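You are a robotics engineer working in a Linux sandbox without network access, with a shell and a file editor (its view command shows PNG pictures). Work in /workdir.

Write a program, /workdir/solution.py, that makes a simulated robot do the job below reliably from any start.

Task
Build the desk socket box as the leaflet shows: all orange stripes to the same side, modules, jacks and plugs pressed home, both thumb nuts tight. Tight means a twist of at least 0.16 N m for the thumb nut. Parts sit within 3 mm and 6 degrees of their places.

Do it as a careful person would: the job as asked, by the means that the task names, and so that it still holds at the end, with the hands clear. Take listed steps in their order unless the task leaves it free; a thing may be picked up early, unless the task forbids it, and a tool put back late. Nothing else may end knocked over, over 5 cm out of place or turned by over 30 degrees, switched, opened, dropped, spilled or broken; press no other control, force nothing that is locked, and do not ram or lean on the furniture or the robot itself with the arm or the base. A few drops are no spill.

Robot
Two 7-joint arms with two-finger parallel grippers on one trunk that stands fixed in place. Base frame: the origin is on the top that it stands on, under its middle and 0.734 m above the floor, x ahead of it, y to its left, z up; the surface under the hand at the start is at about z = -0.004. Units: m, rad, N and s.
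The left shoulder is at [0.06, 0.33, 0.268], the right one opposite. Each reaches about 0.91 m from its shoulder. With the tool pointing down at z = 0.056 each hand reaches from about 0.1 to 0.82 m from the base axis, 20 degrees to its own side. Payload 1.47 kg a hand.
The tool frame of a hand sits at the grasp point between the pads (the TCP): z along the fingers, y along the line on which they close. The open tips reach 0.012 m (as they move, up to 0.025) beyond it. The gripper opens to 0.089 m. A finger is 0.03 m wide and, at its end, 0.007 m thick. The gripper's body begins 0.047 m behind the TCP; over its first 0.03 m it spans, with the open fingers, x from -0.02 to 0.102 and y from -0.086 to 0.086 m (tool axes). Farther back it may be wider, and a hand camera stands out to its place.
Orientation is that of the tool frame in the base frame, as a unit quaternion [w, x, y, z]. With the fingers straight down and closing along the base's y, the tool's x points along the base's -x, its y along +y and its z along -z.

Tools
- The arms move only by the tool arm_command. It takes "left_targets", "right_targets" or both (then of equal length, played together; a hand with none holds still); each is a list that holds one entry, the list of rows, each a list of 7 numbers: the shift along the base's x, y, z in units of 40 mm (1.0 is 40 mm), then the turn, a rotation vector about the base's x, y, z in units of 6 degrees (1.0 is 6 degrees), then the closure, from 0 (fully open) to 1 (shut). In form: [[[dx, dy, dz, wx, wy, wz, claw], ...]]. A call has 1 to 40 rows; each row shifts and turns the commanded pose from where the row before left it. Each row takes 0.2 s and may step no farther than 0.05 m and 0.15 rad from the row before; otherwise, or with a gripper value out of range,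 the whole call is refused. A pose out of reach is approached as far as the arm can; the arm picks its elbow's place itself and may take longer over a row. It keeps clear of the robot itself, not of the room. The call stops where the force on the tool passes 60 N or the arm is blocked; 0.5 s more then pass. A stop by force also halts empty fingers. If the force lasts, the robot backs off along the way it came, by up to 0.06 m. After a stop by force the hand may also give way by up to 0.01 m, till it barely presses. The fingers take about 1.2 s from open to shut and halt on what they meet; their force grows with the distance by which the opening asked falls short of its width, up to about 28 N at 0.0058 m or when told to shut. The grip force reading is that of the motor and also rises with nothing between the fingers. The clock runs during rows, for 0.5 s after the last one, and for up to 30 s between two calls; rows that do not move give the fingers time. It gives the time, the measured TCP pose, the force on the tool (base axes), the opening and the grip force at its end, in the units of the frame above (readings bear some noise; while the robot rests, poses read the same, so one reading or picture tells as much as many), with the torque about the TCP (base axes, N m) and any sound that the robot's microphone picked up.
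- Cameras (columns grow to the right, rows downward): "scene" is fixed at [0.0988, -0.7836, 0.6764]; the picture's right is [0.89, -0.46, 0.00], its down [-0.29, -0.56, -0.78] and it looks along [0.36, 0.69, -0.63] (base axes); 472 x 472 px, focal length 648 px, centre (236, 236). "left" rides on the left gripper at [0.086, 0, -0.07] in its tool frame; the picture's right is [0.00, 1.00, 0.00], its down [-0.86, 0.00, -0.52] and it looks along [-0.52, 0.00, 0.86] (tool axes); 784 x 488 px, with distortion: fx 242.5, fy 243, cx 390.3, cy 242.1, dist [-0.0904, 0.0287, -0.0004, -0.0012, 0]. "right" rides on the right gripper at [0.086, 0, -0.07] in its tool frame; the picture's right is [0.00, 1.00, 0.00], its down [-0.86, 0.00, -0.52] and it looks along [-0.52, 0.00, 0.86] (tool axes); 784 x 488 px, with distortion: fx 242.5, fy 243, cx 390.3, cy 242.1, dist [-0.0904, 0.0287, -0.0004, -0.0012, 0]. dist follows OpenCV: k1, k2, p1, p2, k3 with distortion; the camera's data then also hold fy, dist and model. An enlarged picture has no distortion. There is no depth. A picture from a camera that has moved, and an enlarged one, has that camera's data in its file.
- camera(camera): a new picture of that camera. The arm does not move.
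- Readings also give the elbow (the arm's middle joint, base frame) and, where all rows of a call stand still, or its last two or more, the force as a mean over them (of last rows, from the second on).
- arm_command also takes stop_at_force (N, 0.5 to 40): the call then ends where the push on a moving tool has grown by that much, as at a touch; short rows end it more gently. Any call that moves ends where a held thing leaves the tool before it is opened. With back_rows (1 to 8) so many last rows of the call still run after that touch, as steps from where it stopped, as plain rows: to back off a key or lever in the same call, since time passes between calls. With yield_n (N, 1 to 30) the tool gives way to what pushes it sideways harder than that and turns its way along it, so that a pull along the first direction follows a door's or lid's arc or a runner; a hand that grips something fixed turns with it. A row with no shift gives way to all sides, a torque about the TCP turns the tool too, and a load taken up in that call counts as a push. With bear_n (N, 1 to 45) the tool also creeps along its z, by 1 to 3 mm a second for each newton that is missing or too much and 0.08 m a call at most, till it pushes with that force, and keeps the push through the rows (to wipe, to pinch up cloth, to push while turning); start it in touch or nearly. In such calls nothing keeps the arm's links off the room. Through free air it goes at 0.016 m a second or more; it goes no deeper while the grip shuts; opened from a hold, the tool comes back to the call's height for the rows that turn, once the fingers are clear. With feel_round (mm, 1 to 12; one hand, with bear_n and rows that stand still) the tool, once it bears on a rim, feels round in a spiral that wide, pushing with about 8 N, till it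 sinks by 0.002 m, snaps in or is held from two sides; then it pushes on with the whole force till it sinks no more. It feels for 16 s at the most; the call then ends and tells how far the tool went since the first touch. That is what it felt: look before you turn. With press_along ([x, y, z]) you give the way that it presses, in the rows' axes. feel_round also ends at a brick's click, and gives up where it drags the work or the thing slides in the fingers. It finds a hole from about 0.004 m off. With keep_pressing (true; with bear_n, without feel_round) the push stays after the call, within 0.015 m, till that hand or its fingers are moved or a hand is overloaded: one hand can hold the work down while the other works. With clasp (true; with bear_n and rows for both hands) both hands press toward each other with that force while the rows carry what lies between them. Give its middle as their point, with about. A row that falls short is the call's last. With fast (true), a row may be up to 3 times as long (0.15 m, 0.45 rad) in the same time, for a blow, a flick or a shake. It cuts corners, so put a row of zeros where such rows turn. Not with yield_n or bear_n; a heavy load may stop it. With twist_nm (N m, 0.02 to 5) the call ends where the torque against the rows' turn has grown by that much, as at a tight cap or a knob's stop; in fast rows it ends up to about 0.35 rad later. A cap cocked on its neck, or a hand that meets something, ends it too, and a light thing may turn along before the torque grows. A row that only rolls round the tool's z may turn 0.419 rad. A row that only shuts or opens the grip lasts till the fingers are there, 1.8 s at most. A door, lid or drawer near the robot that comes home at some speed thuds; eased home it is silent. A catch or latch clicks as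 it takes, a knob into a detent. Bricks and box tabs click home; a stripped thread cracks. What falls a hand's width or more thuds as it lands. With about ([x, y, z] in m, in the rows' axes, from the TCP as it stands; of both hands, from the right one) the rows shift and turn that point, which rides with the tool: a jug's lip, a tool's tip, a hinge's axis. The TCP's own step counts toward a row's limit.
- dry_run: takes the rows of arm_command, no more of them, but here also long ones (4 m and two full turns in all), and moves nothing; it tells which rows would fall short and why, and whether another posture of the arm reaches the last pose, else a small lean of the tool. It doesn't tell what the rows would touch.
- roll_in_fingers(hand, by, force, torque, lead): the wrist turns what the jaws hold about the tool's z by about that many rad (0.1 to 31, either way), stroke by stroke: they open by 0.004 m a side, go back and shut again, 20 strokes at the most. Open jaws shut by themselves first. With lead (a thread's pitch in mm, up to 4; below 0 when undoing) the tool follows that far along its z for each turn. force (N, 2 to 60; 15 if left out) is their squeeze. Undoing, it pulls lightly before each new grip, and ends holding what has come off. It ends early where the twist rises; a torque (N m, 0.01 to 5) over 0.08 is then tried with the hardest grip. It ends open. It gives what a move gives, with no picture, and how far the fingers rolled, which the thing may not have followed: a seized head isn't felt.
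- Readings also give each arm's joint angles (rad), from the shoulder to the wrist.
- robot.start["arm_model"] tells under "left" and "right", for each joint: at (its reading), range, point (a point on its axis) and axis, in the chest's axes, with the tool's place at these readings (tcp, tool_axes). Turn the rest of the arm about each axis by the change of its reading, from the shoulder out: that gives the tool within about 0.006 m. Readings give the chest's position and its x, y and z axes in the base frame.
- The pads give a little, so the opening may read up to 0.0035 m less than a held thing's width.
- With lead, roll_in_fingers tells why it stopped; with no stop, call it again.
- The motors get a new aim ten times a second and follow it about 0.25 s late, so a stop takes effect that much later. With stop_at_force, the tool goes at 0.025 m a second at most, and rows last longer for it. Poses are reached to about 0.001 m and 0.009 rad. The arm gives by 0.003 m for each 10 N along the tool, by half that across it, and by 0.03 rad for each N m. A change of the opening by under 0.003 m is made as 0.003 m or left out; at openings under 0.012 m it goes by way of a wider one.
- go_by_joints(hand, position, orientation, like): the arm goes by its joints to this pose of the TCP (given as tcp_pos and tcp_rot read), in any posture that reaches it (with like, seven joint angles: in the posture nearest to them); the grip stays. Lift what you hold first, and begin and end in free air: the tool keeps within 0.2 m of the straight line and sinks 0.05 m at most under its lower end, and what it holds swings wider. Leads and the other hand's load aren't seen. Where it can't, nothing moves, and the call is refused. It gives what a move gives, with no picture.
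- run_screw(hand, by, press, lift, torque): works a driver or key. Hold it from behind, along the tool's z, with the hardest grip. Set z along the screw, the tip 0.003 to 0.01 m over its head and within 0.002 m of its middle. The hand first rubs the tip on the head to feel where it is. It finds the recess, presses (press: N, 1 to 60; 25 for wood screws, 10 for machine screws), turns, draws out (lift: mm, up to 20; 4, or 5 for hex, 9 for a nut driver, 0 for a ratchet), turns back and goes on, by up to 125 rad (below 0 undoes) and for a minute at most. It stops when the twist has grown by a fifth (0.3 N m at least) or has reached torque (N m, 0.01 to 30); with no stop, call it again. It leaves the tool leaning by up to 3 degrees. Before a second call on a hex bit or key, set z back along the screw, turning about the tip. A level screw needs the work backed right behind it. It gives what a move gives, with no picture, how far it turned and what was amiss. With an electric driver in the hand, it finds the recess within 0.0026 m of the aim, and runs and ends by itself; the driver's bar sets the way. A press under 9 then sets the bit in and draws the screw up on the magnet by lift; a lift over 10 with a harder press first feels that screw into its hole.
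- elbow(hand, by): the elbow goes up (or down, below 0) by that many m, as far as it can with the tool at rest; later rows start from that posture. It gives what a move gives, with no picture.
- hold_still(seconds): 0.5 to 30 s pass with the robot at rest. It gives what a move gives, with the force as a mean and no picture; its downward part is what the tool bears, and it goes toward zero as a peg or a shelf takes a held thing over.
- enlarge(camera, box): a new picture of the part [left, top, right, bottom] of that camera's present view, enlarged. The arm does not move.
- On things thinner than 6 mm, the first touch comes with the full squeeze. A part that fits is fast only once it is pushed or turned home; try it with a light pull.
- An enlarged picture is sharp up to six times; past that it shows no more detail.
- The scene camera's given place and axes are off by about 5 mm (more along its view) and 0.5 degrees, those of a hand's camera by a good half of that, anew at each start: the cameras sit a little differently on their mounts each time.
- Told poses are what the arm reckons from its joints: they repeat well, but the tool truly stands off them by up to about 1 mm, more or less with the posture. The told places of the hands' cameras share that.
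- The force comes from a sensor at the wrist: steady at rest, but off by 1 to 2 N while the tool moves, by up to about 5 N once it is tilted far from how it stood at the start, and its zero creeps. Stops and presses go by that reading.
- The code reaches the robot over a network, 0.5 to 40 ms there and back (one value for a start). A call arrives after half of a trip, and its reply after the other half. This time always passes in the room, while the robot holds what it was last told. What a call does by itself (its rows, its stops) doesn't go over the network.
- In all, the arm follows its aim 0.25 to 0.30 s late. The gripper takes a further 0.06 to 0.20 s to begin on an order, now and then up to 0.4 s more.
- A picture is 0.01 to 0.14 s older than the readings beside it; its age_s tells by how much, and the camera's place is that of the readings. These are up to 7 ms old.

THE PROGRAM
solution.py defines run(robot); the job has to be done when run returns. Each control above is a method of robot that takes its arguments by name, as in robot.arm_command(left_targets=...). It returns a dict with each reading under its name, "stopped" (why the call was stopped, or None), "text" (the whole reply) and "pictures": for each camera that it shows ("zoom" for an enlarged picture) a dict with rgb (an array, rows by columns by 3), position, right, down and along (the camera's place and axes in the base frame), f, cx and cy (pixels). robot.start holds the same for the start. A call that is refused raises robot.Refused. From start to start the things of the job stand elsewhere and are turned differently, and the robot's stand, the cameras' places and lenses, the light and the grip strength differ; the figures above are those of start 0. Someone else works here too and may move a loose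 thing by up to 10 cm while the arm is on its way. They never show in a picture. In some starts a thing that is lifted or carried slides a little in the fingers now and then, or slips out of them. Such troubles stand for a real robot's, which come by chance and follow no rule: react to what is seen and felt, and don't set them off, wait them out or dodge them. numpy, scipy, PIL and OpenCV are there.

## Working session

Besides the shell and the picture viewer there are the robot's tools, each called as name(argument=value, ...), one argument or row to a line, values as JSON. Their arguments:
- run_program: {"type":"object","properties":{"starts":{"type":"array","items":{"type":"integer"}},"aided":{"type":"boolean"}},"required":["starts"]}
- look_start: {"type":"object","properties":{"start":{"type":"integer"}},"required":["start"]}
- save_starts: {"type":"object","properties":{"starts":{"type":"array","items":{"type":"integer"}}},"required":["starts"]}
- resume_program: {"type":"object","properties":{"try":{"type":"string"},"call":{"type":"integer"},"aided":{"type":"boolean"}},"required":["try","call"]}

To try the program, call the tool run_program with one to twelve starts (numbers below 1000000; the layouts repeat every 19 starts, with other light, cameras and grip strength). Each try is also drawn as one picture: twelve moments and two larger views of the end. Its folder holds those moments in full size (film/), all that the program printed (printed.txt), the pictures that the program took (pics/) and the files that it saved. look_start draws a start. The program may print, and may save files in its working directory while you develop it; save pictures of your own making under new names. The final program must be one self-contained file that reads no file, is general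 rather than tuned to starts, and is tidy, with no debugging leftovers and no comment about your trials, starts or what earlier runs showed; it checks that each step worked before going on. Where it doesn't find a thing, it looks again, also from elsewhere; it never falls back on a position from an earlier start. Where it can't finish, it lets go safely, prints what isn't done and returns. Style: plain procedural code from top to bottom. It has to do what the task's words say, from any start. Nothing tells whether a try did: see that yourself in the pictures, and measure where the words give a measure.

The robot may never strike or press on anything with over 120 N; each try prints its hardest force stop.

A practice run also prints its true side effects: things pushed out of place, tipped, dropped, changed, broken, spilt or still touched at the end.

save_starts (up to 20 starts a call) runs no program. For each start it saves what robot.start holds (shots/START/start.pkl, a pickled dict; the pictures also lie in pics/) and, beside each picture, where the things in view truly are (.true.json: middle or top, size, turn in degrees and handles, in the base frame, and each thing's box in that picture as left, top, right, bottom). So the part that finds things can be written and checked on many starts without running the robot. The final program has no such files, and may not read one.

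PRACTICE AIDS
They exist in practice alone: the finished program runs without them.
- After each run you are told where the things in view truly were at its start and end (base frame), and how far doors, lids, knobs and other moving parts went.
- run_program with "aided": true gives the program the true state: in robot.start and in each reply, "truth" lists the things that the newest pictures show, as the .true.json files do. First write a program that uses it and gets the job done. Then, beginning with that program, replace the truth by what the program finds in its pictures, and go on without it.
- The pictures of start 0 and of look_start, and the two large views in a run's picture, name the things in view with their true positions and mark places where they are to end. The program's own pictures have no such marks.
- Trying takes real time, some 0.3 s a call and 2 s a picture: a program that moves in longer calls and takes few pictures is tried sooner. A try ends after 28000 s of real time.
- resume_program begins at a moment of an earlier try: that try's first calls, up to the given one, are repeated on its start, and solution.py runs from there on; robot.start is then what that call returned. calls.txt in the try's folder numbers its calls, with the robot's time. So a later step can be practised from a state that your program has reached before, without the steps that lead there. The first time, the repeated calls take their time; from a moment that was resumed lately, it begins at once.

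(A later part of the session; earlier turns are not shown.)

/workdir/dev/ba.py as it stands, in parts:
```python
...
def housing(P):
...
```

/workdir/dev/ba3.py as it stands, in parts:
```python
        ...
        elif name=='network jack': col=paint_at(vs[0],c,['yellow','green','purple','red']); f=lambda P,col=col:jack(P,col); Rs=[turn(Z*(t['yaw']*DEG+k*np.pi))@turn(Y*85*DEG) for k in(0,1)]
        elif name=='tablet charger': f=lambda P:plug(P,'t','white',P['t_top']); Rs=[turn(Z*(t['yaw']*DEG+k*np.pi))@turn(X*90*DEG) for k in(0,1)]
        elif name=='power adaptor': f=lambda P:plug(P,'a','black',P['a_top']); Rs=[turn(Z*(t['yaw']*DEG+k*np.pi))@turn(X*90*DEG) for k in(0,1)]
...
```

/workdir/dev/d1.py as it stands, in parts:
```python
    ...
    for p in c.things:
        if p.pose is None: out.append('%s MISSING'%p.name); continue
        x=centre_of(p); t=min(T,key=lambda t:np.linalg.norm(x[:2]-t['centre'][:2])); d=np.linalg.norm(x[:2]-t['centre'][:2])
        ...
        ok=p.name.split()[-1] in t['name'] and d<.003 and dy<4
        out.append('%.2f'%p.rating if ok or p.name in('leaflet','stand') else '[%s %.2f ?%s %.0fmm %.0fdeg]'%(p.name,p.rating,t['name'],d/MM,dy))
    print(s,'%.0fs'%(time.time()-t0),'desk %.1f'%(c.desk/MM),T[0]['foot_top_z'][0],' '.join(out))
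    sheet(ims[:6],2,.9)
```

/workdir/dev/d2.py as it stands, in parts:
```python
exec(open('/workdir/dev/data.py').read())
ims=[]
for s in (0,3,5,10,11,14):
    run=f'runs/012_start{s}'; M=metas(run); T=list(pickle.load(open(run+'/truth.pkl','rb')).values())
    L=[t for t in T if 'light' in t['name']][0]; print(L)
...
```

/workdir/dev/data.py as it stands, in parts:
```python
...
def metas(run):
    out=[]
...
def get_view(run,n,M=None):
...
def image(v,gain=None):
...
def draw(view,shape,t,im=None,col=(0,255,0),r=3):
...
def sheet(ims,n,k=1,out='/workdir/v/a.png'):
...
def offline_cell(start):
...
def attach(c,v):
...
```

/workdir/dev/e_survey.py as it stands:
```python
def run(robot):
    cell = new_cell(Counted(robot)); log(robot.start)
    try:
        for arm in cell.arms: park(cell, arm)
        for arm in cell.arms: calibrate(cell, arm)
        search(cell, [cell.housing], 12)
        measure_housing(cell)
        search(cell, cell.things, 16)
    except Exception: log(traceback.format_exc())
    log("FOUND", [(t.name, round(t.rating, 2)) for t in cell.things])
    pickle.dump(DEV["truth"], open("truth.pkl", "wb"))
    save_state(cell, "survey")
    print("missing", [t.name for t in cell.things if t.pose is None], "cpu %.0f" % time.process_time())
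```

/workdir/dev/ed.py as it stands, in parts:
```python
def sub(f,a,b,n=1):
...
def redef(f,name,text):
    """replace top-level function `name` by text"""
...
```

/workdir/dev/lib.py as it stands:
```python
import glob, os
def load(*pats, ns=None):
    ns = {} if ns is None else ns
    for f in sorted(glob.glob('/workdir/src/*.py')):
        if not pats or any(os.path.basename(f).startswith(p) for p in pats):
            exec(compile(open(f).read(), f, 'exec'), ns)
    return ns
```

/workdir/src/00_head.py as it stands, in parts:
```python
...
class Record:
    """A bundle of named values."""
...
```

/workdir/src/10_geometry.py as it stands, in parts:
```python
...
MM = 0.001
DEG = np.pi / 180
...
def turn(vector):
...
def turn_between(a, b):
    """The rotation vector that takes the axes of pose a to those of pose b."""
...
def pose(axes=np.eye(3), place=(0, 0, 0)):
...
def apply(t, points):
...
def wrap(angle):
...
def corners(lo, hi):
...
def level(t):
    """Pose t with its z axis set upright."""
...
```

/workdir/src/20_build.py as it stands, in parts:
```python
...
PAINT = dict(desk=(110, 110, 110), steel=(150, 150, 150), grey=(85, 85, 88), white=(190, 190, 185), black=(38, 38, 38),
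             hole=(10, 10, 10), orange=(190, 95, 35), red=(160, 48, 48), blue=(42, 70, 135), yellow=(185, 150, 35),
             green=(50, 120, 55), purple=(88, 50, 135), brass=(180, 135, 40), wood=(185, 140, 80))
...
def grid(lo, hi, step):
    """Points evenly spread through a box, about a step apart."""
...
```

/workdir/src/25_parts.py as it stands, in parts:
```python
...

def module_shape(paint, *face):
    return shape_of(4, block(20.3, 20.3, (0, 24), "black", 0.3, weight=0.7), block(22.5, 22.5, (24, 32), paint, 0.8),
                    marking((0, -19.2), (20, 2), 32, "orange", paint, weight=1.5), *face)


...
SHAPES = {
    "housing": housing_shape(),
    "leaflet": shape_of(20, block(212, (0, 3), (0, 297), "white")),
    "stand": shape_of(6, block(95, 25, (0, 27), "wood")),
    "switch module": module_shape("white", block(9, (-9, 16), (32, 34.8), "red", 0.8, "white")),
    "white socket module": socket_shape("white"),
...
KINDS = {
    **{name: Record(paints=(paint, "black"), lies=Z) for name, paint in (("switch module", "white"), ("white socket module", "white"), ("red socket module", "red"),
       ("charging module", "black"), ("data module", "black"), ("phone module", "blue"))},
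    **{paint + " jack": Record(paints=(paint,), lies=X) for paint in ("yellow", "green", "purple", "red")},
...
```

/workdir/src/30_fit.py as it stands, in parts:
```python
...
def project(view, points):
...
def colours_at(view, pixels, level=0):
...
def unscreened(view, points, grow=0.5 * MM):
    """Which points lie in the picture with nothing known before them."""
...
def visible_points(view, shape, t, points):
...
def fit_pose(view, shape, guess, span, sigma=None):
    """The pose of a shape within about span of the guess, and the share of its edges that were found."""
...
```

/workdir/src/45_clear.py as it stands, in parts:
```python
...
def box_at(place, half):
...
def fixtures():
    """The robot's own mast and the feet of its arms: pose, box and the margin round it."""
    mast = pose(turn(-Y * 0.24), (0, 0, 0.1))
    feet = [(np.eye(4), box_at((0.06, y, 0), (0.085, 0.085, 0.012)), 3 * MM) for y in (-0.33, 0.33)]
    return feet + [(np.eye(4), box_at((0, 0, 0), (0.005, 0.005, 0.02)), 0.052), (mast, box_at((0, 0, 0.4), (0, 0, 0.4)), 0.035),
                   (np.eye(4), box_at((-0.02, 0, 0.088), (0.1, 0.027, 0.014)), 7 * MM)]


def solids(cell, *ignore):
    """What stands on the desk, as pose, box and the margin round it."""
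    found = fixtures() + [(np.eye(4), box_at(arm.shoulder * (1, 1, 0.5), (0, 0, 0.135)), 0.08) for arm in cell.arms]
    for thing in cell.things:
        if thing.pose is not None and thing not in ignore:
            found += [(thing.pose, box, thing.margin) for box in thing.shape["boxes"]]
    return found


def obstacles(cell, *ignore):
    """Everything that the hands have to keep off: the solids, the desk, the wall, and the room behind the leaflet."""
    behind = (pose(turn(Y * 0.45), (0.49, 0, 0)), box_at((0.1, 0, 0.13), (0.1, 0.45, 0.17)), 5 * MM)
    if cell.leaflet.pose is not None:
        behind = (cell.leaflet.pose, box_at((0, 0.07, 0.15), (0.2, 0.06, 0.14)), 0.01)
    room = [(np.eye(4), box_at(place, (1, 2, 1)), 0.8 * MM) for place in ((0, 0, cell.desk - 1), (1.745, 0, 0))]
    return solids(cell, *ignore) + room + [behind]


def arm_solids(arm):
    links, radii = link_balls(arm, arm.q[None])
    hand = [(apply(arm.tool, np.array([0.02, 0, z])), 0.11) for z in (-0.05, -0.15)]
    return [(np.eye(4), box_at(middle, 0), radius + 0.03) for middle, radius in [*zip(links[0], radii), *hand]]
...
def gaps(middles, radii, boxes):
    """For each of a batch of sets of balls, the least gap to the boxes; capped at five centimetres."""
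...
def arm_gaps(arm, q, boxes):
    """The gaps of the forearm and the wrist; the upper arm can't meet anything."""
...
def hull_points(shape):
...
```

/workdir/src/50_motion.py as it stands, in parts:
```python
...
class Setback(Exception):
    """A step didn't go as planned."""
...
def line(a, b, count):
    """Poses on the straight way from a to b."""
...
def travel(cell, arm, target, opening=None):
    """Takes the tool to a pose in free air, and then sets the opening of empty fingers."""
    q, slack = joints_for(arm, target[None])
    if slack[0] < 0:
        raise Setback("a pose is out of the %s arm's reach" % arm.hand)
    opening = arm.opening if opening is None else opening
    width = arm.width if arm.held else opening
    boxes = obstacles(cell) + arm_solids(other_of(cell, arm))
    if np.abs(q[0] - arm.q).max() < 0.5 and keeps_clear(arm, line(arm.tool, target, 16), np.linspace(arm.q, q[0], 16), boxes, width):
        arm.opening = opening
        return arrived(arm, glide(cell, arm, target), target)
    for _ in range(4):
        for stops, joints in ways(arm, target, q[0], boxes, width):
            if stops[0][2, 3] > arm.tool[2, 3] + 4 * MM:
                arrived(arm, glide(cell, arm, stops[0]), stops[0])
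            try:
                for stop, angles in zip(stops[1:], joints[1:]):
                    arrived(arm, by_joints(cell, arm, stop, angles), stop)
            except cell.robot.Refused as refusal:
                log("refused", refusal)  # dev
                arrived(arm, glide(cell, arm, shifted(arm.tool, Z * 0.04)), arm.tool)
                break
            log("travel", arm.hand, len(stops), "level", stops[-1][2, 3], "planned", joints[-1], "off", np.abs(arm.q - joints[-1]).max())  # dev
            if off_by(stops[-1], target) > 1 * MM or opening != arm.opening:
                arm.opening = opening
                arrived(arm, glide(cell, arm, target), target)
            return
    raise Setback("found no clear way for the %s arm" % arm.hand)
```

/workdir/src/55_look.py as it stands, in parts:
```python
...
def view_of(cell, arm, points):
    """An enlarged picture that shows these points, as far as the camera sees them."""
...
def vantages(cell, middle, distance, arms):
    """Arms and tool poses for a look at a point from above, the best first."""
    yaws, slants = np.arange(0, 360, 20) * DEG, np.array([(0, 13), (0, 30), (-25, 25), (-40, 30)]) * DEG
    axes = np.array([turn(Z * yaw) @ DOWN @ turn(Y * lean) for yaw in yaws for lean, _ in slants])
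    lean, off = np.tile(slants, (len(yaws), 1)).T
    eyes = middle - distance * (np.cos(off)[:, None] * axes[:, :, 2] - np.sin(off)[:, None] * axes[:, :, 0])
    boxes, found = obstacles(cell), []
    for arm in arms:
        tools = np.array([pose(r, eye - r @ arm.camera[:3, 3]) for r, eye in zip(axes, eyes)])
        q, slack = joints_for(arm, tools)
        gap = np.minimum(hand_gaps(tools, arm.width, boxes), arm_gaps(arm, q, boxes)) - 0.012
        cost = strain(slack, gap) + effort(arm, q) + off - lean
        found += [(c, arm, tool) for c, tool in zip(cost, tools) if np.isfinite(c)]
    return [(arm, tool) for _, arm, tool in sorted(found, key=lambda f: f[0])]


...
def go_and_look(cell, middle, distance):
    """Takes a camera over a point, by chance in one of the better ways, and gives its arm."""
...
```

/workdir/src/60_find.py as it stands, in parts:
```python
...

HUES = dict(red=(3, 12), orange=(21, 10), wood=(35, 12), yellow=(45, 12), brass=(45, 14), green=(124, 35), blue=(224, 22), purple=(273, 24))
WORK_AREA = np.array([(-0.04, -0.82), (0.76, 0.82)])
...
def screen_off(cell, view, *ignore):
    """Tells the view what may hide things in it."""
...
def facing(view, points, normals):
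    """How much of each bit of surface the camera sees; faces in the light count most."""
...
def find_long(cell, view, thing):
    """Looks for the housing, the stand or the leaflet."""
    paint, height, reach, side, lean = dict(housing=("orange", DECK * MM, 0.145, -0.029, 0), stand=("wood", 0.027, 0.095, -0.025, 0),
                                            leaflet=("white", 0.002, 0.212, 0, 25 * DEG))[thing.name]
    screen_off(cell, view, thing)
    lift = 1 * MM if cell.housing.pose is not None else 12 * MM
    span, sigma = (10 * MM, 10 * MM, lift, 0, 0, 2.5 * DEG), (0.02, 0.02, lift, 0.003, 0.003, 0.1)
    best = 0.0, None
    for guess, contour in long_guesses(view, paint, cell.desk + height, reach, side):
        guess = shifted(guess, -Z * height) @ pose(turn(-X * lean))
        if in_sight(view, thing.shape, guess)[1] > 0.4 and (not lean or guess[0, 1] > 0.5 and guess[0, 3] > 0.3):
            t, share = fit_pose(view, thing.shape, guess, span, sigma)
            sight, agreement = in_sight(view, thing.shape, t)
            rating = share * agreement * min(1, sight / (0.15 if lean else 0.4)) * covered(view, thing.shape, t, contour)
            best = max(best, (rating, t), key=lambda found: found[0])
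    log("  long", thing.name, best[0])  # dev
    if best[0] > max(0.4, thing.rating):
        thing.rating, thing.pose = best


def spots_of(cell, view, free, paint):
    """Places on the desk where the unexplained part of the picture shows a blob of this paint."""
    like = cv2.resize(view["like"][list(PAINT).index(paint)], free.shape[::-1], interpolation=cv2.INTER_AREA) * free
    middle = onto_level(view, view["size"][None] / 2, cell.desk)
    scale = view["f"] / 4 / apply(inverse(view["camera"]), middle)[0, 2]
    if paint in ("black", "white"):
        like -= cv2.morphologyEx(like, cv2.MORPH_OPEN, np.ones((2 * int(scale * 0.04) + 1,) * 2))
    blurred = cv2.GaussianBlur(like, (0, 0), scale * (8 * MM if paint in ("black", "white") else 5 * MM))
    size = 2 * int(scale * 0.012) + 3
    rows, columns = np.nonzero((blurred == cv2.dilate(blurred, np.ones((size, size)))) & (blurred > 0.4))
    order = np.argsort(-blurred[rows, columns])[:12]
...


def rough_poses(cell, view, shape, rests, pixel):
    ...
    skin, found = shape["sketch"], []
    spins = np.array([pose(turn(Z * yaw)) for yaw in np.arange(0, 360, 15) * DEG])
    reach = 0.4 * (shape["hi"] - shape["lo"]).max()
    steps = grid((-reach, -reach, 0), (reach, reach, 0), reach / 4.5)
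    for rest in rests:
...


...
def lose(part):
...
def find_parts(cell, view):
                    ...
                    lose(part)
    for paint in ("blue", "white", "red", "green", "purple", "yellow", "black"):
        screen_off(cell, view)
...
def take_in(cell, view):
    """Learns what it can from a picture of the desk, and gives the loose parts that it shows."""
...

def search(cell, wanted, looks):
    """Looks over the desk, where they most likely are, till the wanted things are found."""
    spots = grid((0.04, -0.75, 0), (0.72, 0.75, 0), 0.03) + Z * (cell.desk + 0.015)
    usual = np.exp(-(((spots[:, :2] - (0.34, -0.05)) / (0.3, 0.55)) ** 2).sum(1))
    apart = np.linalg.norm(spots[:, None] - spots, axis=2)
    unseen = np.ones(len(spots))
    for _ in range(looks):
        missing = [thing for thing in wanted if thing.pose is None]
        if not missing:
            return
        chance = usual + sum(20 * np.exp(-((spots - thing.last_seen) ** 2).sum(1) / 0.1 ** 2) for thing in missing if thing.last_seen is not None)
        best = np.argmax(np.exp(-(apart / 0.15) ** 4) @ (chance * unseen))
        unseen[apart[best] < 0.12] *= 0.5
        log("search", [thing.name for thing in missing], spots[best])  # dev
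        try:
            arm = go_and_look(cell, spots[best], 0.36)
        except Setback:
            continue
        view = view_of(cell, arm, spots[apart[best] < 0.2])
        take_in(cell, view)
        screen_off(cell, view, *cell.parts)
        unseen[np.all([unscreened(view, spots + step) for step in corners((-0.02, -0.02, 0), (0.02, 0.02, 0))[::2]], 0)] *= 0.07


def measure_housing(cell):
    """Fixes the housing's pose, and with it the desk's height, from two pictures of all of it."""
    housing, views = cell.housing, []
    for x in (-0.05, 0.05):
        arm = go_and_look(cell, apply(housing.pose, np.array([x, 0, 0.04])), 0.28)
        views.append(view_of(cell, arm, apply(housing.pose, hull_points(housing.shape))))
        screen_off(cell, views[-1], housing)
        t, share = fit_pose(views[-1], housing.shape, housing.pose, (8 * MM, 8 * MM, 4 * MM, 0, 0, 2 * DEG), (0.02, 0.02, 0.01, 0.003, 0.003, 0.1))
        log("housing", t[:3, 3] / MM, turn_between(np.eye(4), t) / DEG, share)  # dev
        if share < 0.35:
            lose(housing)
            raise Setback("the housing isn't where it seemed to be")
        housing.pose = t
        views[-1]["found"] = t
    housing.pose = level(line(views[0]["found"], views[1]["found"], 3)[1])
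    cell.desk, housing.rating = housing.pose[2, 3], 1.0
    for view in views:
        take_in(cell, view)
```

View /workdir/v/a.png

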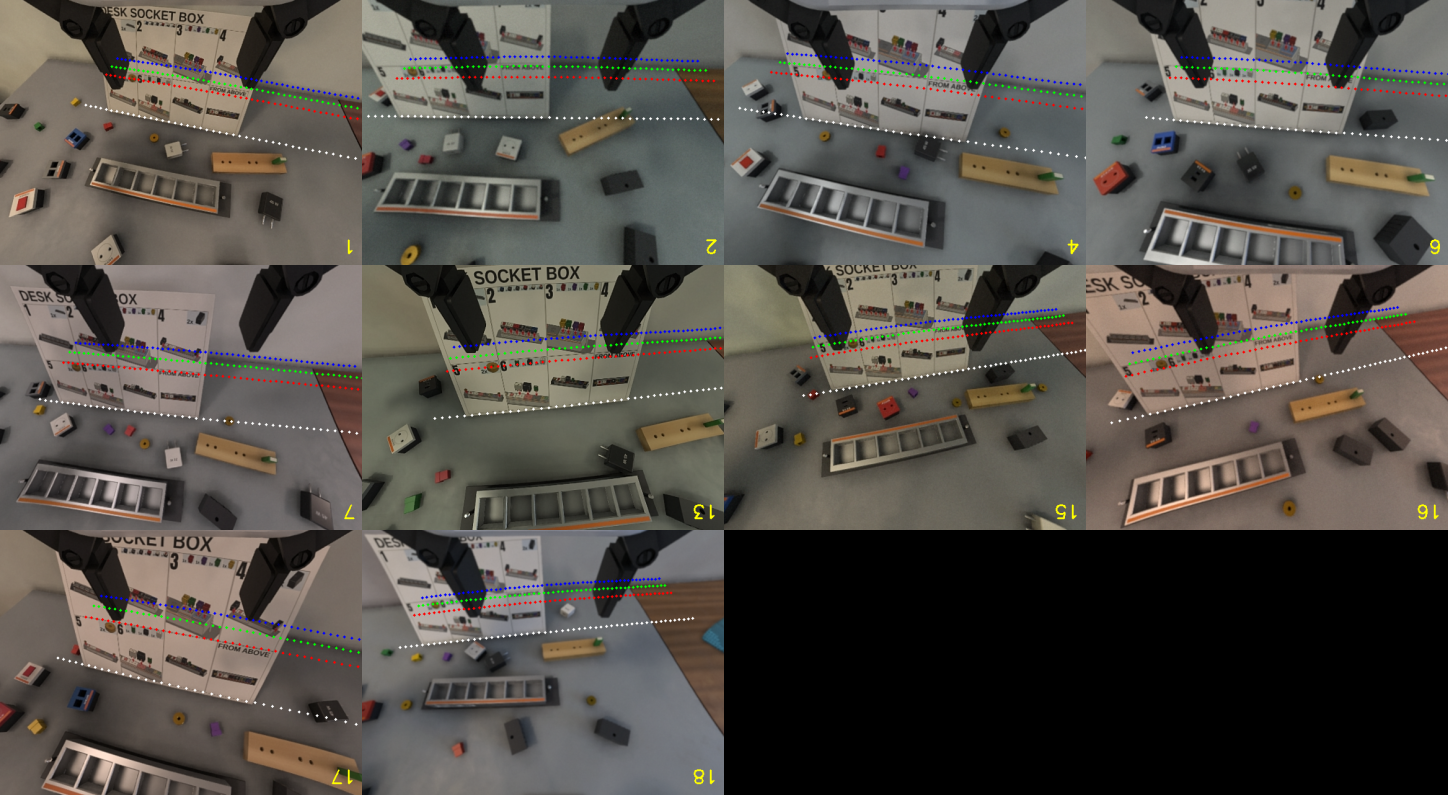

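```bash
cd /workdir && python3 - <<'E'
exec(open('/workdir/dev/ed.py').read())
redef('45','obstacles','''
def obstacles(cell, *ignore):
    """Everything that the hands have to keep off: the solids, the desk, the leaflet's prop and the wall behind it."""
    found = solids(cell, *ignore) + [(np.eye(4), box_at((0, 0, cell.desk - 1), (2, 2, 1)), 0.8 * MM)]
    leaflets = [cell.leaflet.pose]
    if cell.leaflet.pose is None:
        leaflets = [pose(turn(Z * (yaw - np.pi / 2))) @ pose(turn(-X * LEAFLET_LEAN), (0, 0.46, 0)) for yaw in (-0.25, 0.25)]
    for t in leaflets:
        found.append((t, box_at((0, 0.07, 0.15), (0.2 + 0.2 * (t is not cell.leaflet.pose), 0.06, 0.14)), 0.01))
        found.append((t @ pose(turn(X * LEAFLET_LEAN)), box_at((0, 1.19, 0), (2, 1, 2)), 0.0))
    return found
''')
sub('25','\n\ndef module_shape','LEAFLET_LEAN = 25 * DEG\n\n\ndef module_shape')
sub('60','0.212, 0, 25 * DEG))','0.212, 0, LEAFLET_LEAN))')
sub('25','''Record(paints=(paint, "black"), lies=Z) for name, paint in (("switch module", "white"), ("white socket module", "white"), ("red socket module", "red"),
       ("charging module", "black"), ("data module", "black"), ("phone module", "blue"))}''','''Record(paints=(paint, "orange", "black"), lies=Z) for name, paint in (("switch module", "white"), ("white socket module", "white"), ("red socket module", "red"),
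       ("charging module", "black"), ("data module", "black"), ("phone module", "blue"))}''')
sub('60','''scale * (8 * MM if paint in ("black", "white") else 5 * MM))''','''scale * dict(black=7, white=7, orange=2).get(paint, 4) * MM)''')
sub('60','''"purple", "yellow", "black"):''','''"purple", "yellow", "orange", "black"):''')
sub('60','''    reach = 0.4 * (shape["hi"] - shape["lo"]).max()
    steps = grid((-reach, -reach, 0), (reach, reach, 0), reach / 4.5)''','''    span = 0.55 * (shape["hi"] - shape["lo"]).max()
    steps = grid((-span, -span, 0), (span, span, 0), span / 5.5)''')
sub('50','log("refused", refusal)','log("refused", refusal, arm.hand, "from", arm.tool[:3, 3], arm.q, "to", stop[:3, 3], angles)')
E
cat > dev/d3.py <<'E'
exec(open('/workdir/dev/data.py').read())
verbose=os.environ.get('V')
def log(*a):
    if verbose and not isinstance(a[0],dict): print(*[round(float(v),2) if isinstance(v,(float,np.floating)) else v for v in a])
def compare(c,T):
    out=[]
    for p in c.things:
        if p.pose is None: out.append('%s MISSING'%p.name); continue
        x=apply(p.pose,(p.shape['lo']+p.shape['hi'])/2); t=min(T,key=lambda t:np.linalg.norm(x[:2]-t['centre'][:2])); d=np.linalg.norm(x[:2]-t['centre'][:2])
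        dy=abs(wrap(np.arctan2(p.pose[1,0],p.pose[0,0])-t['yaw']*DEG))/DEG if t['tilt']<5 and 'nut' not in p.name and 'light' not in p.name else 0
        ok=p.name.split()[-1] in t['name'] and d<.004 and dy<4
        out.append('%.0f'%(100*p.rating) if ok or p.name in('leaflet','stand') or 'nut' in p.name and d>.03 else '[%s %.2f ?%s %.0fmm %.0fdeg]'%(p.name,p.rating,t['name'],d/MM,dy))
    return ' '.join(out)
for s in map(int,sys.argv[1:]):
    run=f'runs/013_start{s}'; M=metas(run); c=offline_cell(s); T=list(pickle.load(open(run+'/truth.pkl','rb')).values()); ims=[]; t0=time.time()
    d=pickle.load(open(glob.glob(run+'/state/*.pkl')[0],'rb')); c.housing.pose=d['things'][0]['pose']; c.housing.rating=1; c.desk=d['desk']
    for n in range(8,len(M)+1):
        v=attach(c,get_view(run,n,M)); log('view',n); take_in(c,v); im=image(v); v['frames']=v['frames'][:0]
        for p in c.things:
            if p.pose is not None: draw(v,p.shape,p.pose,im,r=2)
        cv2.putText(im,str(n),(10,40),0,1,(0,255,255),2); ims.append(im)
        if all(p.pose is not None for p in c.things): break
    print(s,n,'%.0fs'%(time.time()-t0),'desk %.1f'%(c.desk/MM),T[0]['foot_top_z'][0],compare(c,T))
    sheet(ims[:12],3,.62,'v/s%d.png'%s)
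E
(python3 dev/d3.py 1 2 4 6 7 > /tmp/a.txt 2>&1 &  python3 dev/d3.py 13 15 16 17 18; wait; cat /tmp/a.txt); grep -B3 -A3 -m1 refused runs/013_start{2,4,7,17}/log.txt | cut -c6-170 | grep -vE "blob|check"
```

```text
13 14 47s desk -3.4 -0.004 100 61 60 90 91 85 85 74 81 81 69 78 79 97 100 67 71 [charger 0.58 ?power adaptor 158mm 0deg] 75 62
15 15 36s desk -6.2 -0.006 100 66 79 77 88 87 84 82 79 74 89 84 80 86 93 100 68 63 93 53
16 23 57s desk -1.0 -0.001 100 62 90 85 80 83 75 89 81 yellow jack MISSING 64 83 77 87 94 69 82 82 54 58
17 25 54s desk -8.8 -0.008 100 85 66 81 84 69 87 data module MISSING 79 85 78 84 78 96 0 72 70 77 [adaptor 0.72 ?power adaptor 17mm 0deg] 55
18 14 26s desk -5.6 -0.005 100 66 99 84 85 89 91 86 80 81 62 88 71 97 98 66 76 75 72 55
1 14 46s desk -1.4 -0.001 100 80 92 99 89 80 73 85 92 85 72 80 88 99 90 61 64 73 80 71
2 24 69s desk -8.6 -0.009 [housing 1.00 ?socket housing 65mm 0deg] 60 85 [switch module 0.50 ?network jack 73mm 0deg] 76 82 82 85 87 83 77 63 0 95 87 57 66 77 94 70
4 19 52s desk -1.9 -0.002 100 66 96 85 86 94 80 89 97 84 91 67 87 90 96 59 65 76 83 69
6 25 79s desk -6.2 -0.007 100 78 71 89 76 88 69 88 79 89 74 71 75 97 84 59 56 91 93 stick light MISSING
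7 25 57s desk -8.9 -0.008 100 75 90 86 87 85 90 90 86 56 [green jack 0.67 ?network jack 5mm 0deg] 63 red jack MISSING [end cap 0.87 ?end cap 4mm 0deg] 100 54 57 73 92 84
013_start2/log.txt-  96.8 search ['stick light'] [0.114 0.255 0.006]
013_start2/log.txt- 103.1 travel left 3 level 0.3 planned [-1.081 -0.474  0.     2.284  0.     1.331 -1.081] off 0.0088
013_start2/log.txt: 105.1 refused it found no way there; nothing moved
013_start2/log.txt- 108.8 refused it found no way there; nothing moved
013_start2/log.txt- 109.5 refused it found no way there; nothing moved
013_start2/log.txt- 111.0 refused it found no way there; nothing moved

013_start4/log.txt- 129.3 search ['data module'] [ 0.114 -0.315  0.013]
013_start4/log.txt: 129.3 refused it found no way there; nothing moved
013_start4/log.txt- 135.9 refused it found no way there; nothing moved
013_start4/log.txt- 136.8 refused it found no way there; nothing moved
013_start4/log.txt- 137.5 refused it found no way there; nothing moved

013_start7/log.txt- 101.3 search ['red jack'] [0.114 0.315 0.006]
013_start7/log.txt: 101.3 refused it found no way there; nothing moved
013_start7/log.txt- 103.2 refused it found no way there; nothing moved
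013_start7/log.txt- 104.8 refused it found no way there; nothing moved
013_start7/log.txt- 105.6 refused it found no way there; nothing moved

013_start17/log.txt-  86.8 search ['data module'] [ 0.114 -0.345  0.006]
013_start17/log.txt:  86.8 refused it found no way there; nothing moved
013_start17/log.txt-  89.3 refused it found no way there; nothing moved
013_start17/log.txt-  90.9 refused it found no way there; nothing moved
013_start17/log.txt-  91.7 refused it found no way there; nothing moved
```

```bash
cd /workdir && grep -E "housing" runs/013_start2/log.txt | head -8 | cut -c1-150; cat > /tmp/t.py <<'E'
exec(open('/workdir/dev/data.py').read())
ims=[]
for s,ns in ((2,(7,8,9)),):
    run=f'runs/013_start{s}'; M=metas(run); d=pickle.load(open(glob.glob(run+'/state/*.pkl')[0],'rb'))
    for n in ns: ims.append(draw(get_view(run,n,M),SHAPES['housing'],d['things'][0]['pose'],r=4))
for s,name in ((7,'network jack'),(6,'stick light'),(17,'data module'),(16,'network jack'),(13,'tablet charger'),(17,'power adaptor')):
    run=f'runs/013_start{s}'; M=metas(run); d=pickle.load(open(glob.glob(run+'/state/*.pkl')[0],'rb'));T=list(pickle.load(open(run+'/truth.pkl','rb')).values())
    L=[t for t in T if t['name']==name]
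    if len(L)>1: L=[t for t in L if min(np.linalg.norm(q['pose'][:2,3]-t['centre'][:2]) for q in d['things'] if q['pose'] is not None and 'jack' in q['name'])>.03]
    crops=[]
    for n in range(8,len(M)+1):
        v=get_view(run,n,M); p=project(v,np.array([L[0]['centre']]))[0]
        if (p>5).all() and (p<v['size']-5).all():
            im=cv2.copyMakeBorder(image(v),200,200,200,200,0); x,y=p.astype(int)+200; c=cv2.resize(im[y-49:y+49,x-49:x+49],(196,244)); cv2.putText(c,'%d/%d'%(s,n),(5,20),0,.6,(0,255,255),2); crops.append(c)
    crops=(crops+[np.zeros((244,196,3),np.uint8)]*8)[:8]; ims.append(np.vstack([np.hstack(crops[:4]),np.hstack(crops[4:])]))
sheet(ims,3,.62)
E
python3 /tmp/t.py
```

```text
  17.9 search ['housing'] [ 0.35  -0.045  0.011]
  22.5   long housing 0.4471
  24.8 housing [ 326.026 -201.12    -8.35 ] [ -0.045   0.092 -91.435] 0.4769
  26.0 housing [ 325.816 -202.395   -8.902] [ -0.223   0.139 -91.404] 0.5451
 141.2 FOUND [('housing', 1.0), ('leaflet', np.float64(0.62)), ('stand', np.float64(0.84)), ('switch module', np.float64(0.91)), ('white socket module
```

View /workdir/v/a.png

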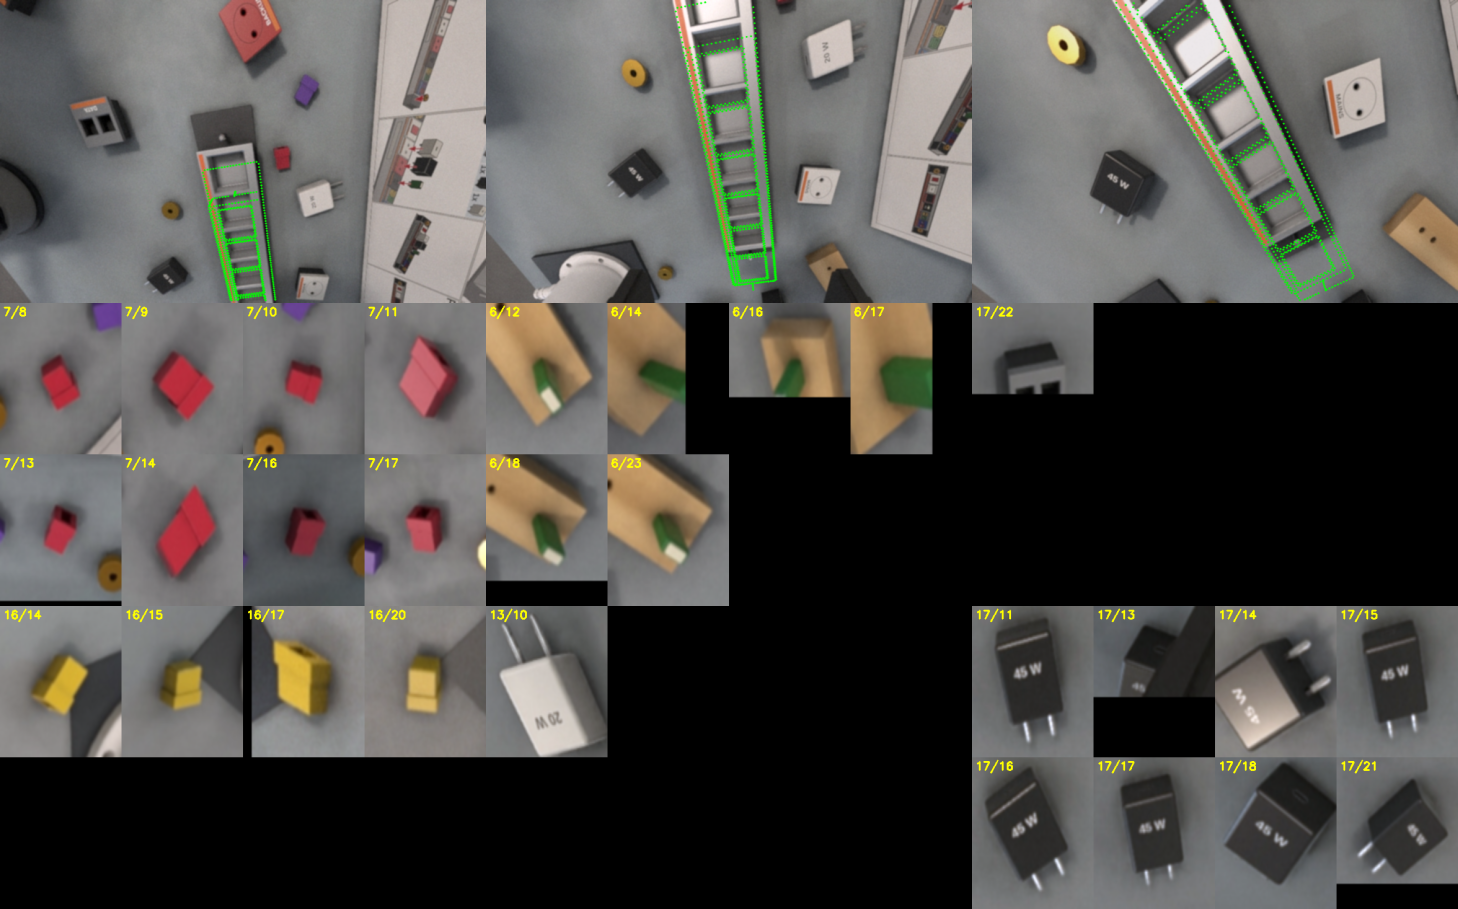

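```bash
cd /workdir && grep -E "search|found no|refused" runs/013_start17/log.txt | sed -e 's/\[.*'"'"'\]//' | cut -c1-50 | uniq -f1 | tr -s ' ' | tr '\n' ';'; cat > /tmp/t.py <<'E'
exec(open('/workdir/dev/data.py').read())
from collections import defaultdict
H=defaultdict(list); ims=[]
for s in (1,4,6,7,13,15,16,17,18):
    run=f'runs/013_start{s}'; M=metas(run); d=pickle.load(open(glob.glob(run+'/state/*.pkl')[0],'rb')); h=defaultdict(list); best=(0,None)
    for n in range(7,min(len(M),18)+1):
        v=get_view(run,n,M); hsv=cv2.cvtColor(v['levels'][0]/255,cv2.COLOR_RGB2HSV)
        for t in d['things']:
            if t['pose'] is None: continue
            sh=SHAPES[t['name']]; sk=sh['skin']; P=apply(t['pose'],sk['points']); ok=visible_points(v,sh,t['pose'],P)&(facing(v,P,sk['normals']@t['pose'][:3,:3].T)>.2)
            px=np.rint(project(v,P[ok])).astype(int)
            for pa,(x,y) in zip(sk['paints'][ok],px):
                if list(PAINT)[pa] in HUES and hsv[y,x,1]>.25: h[(list(PAINT)[pa],t['name'].split()[-1])].append((hsv[y,x,0]+40)%360-40)
        g=grid((-.06,-.45,d['desk']),(.18,-.21,d['desk']),.001); k=unscreened(v,g[::50]).mean()
        if k>best[0]: best=(k,colours_at(v,project(v,g).reshape(240,240,2)))
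    for k in h: H[k].append(np.median(h[k]))
    if best[0]>0:
        im=np.clip(best[1][...,::-1]*1.2,0,255).astype(np.uint8).copy(); cv2.rectangle(im,(35,35),(205,205),(0,255,0)); cv2.circle(im,(120,120),63,(0,0,255)); ims.append(im)
for k in sorted(H): print(k,np.round(H[k]))
sheet(ims,5)
E
python3 /tmp/t.py
```

```text
 15.2 search [ 0.35 -0.045 0.011]; 23.6 search [ 0.35 -0.045 0.006]; 27.9 search [ 0.41 -0.285 0.006]; 30.8 search [0.291 0.195 0.006]; 35.7 search [ 0.557 -0.045 0.006]; 42.0 search [ 0.321 -0.555 0.006]; 48.7 search [ 0.38 -0.255 0.006]; 55.2 search [ 0.38 -0.225 0.006]; 58.4 search [ 0.557 -0.105 0.006]; 61.4 search [0.587 0.105 0.006]; 63.5 search [0.321 0.015 0.006]; 66.9 search [ 0.232 -0.315 0.006]; 72.0 search [0.232 0.495 0.006]; 79.0 search [0.587 0.105 0.006]; 83.2 search [0.321 0.015 0.006]; 86.8 search [ 0.114 -0.345 0.006]; 86.8 refused it found no way there; nothing move; 92.6 found no clear way for the left arm;('blue', 'module') [220. 225. 223. 220. 222. 221. 225. 219. 222.]
('brass', 'nut') [39. 38. 38. 36. 43. 45. 40. 40. 45.]
('green', 'jack') [120. 124. 123. 115. 122. 119. 123. 118. 126.]
('green', 'light') [102.  95.  83. 108.  91.  84.  81. 109.]
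('orange', 'housing') [26. 25. 22. 23. 24. 21. 25. 22. 22.]
('orange', 'module') [22. 25. 20. 18. 22. 19. 23. 16. 20.]
('purple', 'jack') [273. 272. 271. 267. 271. 274. 273. 275. 274.]
('red', 'jack') [ 5.  3. -1.  2. -0.  3.  3.  5.]
('red', 'module') [ 2.  7.  3. -1.  4. -3.  6. -5.  5.]
('wood', 'stand') [32. 36. 33. 32. 35. 38. 36. 33. 34.]
('yellow', 'jack') [46. 44. 43. 40. 44. 44. 45. 47.]
```

View /workdir/v/a.png

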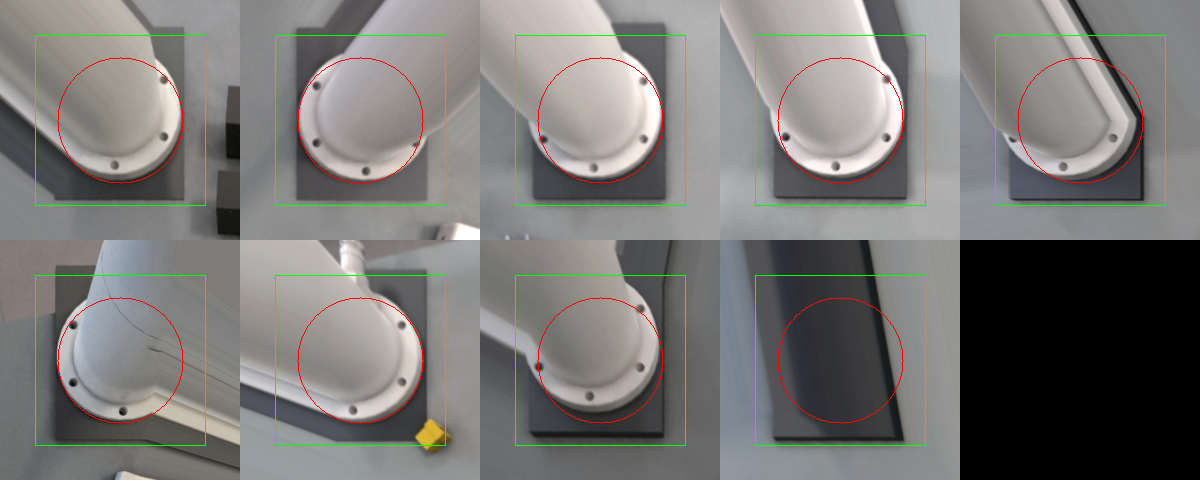

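```bash
cd /workdir && python3 - <<'E'
exec(open('/workdir/dev/ed.py').read())
sub('45','''box_at((0.06, y, 0), (0.085, 0.085, 0.012)), 3 * MM) for y in (-0.33, 0.33)]''','''box_at((0.052, y, -0.01), (0.087, 0.065, 0.01)), 1 * MM) for y in (-0.33, 0.33)]''')
sub('45','''(0, 0, 0.135)), 0.08) for arm in cell.arms]''','''(0, 0, 0.135)), 0.063) for arm in cell.arms]''')
sub('45','''    leaflets = [cell.leaflet.pose]
''','''    found += [(np.eye(4), box_at(arm.shoulder, (0, 0, 0.1)), 0.095) for arm in cell.arms]
    leaflets = [cell.leaflet.pose]
''')
sub('60','red=(3, 12), orange=(21, 10), wood=(35, 12), yellow=(45, 12), brass=(45, 14), green=(124, 35), blue=(224, 22), purple=(273, 24)','red=(359, 16), orange=(22, 11), wood=(35, 13), yellow=(44, 14), brass=(42, 15), green=(115, 50), blue=(222, 24), purple=(272, 26)')
sub('55','''arm_gaps(arm, q, boxes)) - 0.012''','''arm_gaps(arm, q, boxes)) - 0.03''')
redef('60','search','''
def search(cell, wanted, looks):
    """Looks over the desk, where they most likely are, till the wanted things are found."""
    spots = grid((0.04, -0.75, 0), (0.72, 0.75, 0), 0.03) + Z * (cell.desk + 0.015)
    usual = np.exp(-(((spots[:, :2] - (0.34, -0.05)) / (0.3, 0.55)) ** 2).sum(1))
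    apart = np.linalg.norm(spots[:, None] - spots, axis=2)
    unseen = np.ones(len(spots))
    for _ in range(looks):
        missing = [thing for thing in wanted if thing.pose is None]
        if not missing:
            return
        chance = usual + sum(20 * np.exp(-((spots - thing.last_seen) ** 2).sum(1) / 0.1 ** 2) for thing in missing if thing.last_seen is not None)
        chance *= gaps(spots[:, None], np.zeros(1), obstacles(cell, *cell.parts)) > 0.01
        best = np.argmax(np.exp(-(apart / 0.15) ** 4) @ (chance * unseen))
        unseen[apart[best] < 0.15] *= 0.5
        log("search", [thing.name for thing in missing], spots[best])  # dev
        try:
            arm = go_and_look(cell, spots[best], 0.36)
        except Setback:
            continue
        view = view_of(cell, arm, spots[apart[best] < 0.2])
        take_in(cell, view)
        screen_off(cell, view, *cell.parts)
        for step in corners((-0.02, -0.02, 0), (0.02, 0.02, 0))[::2]:
            unseen[unscreened(view, spots + step)] *= 0.55
''')
redef('60','measure_housing','''
def measure_housing(cell):
    """Fixes the housing's pose, and with it the desk's height, from two pictures of all of it."""
    housing, views, poses = cell.housing, [], []
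    for slides in (np.arange(-10, 11) * 0.012, [0]):
        arm = go_and_look(cell, apply(housing.pose, Z * 0.04), 0.3)
        view = view_of(cell, arm, apply(housing.pose, hull_points(housing.shape) * (1.4, 1, 1)))
        screen_off(cell, view, housing)
        span, sigma = (8 * MM, 8 * MM, 3 * MM, 0, 0, 2 * DEG), (0.02, 0.02, 0.01, 0.003, 0.003, 0.1)
        fits = [fit_pose(view, housing.shape, housing.pose @ pose(place=X * slide), span, sigma) for slide in slides]
        housing.pose, share = max(fits, key=lambda fit: fit[1])
        log("housing", housing.pose[:3, 3] / MM, turn_between(np.eye(4), housing.pose) / DEG, share, np.sort([f[1] for f in fits])[-4:])  # dev
        if share < 0.62:
            lose(housing)
            raise Setback("the housing isn't where it seemed to be")
        views.append(view)
        poses.append(housing.pose)
    housing.pose = level(line(*poses, 3)[1])
    cell.desk, housing.rating = housing.pose[2, 3], 1.0
    for view in views:
        take_in(cell, view)
''')
E
grep -h "^ *[0-9.]* housing" runs/013_start*/log.txt | awk '{printf "%s ", $NF}'
cat > /tmp/t.py <<'E'
exec(open('/workdir/dev/data.py').read())
for s in (1,2,4,6,7,13,15,16,17,18):
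    run=f'runs/013_start{s}'; M=metas(run); d=pickle.load(open(glob.glob(run+'/state/*.pkl')[0],'rb')); c=offline_cell(s); v=attach(c,get_view(run,8,M)); screen_off(c,v); t0=time.time()
    fits=[fit_pose(v,SHAPES['housing'],d['things'][0]['pose']@pose(place=X*x),(8 * MM, 8 * MM, 3 * MM, 0, 0, 2 * DEG), (0.02, 0.02, 0.01, 0.003, 0.003, 0.1)) for x in np.arange(-10,11)*.012]
    print(s,np.round([100*f[1] for f in fits]).astype(int),round(time.time()-t0,1))
E
python3 /tmp/t.py
```

```text
0.8847 0.922 0.8763 0.8999 0.9166 0.8869 0.9273 0.9059 0.9235 0.8936 0.8527 0.875 0.4769 0.5451 0.8558 0.8905 0.8382 0.8417 0.8625 0.8867 1 [50 60 64 61 57 64 68 65 61 71 88 72 65 72 73 66 60 71 71 71 60] 0.6
2 [71 70 60 61 77 77 68 54 61 61 57 46 50 50 47 43 47 48 42 39 40] 0.5
4 [49 56 63 59 57 60 67 62 63 69 85 73 65 68 71 66 61 71 70 66 61] 0.5
6 [53 59 66 61 55 63 71 63 58 70 84 84 62 69 78 69 64 69 77 69 66] 0.5
7 [53 59 65 61 59 63 69 65 63 72 86 74 68 72 78 71 65 77 77 68 64] 0.5
13 [50 56 63 59 56 61 67 63 60 87 88 74 64 66 71 65 59 67 67 61 58] 0.5
15 [69 72 80 74 70 77 86 77 72 80 92 79 74 78 87 78 75 80 86 79 75] 0.5
16 [68 76 76 70 65 72 80 74 67 76 93 93 68 73 79 72 68 72 78 70 66] 0.7
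17 [59 69 69 67 61 67 73 68 65 85 93 79 69 70 75 70 67 67 72 66 62] 0.6
18 [45 59 59 53 54 65 65 59 59 86 86 69 61 65 72 64 57 69 69 63 56] 0.6
```

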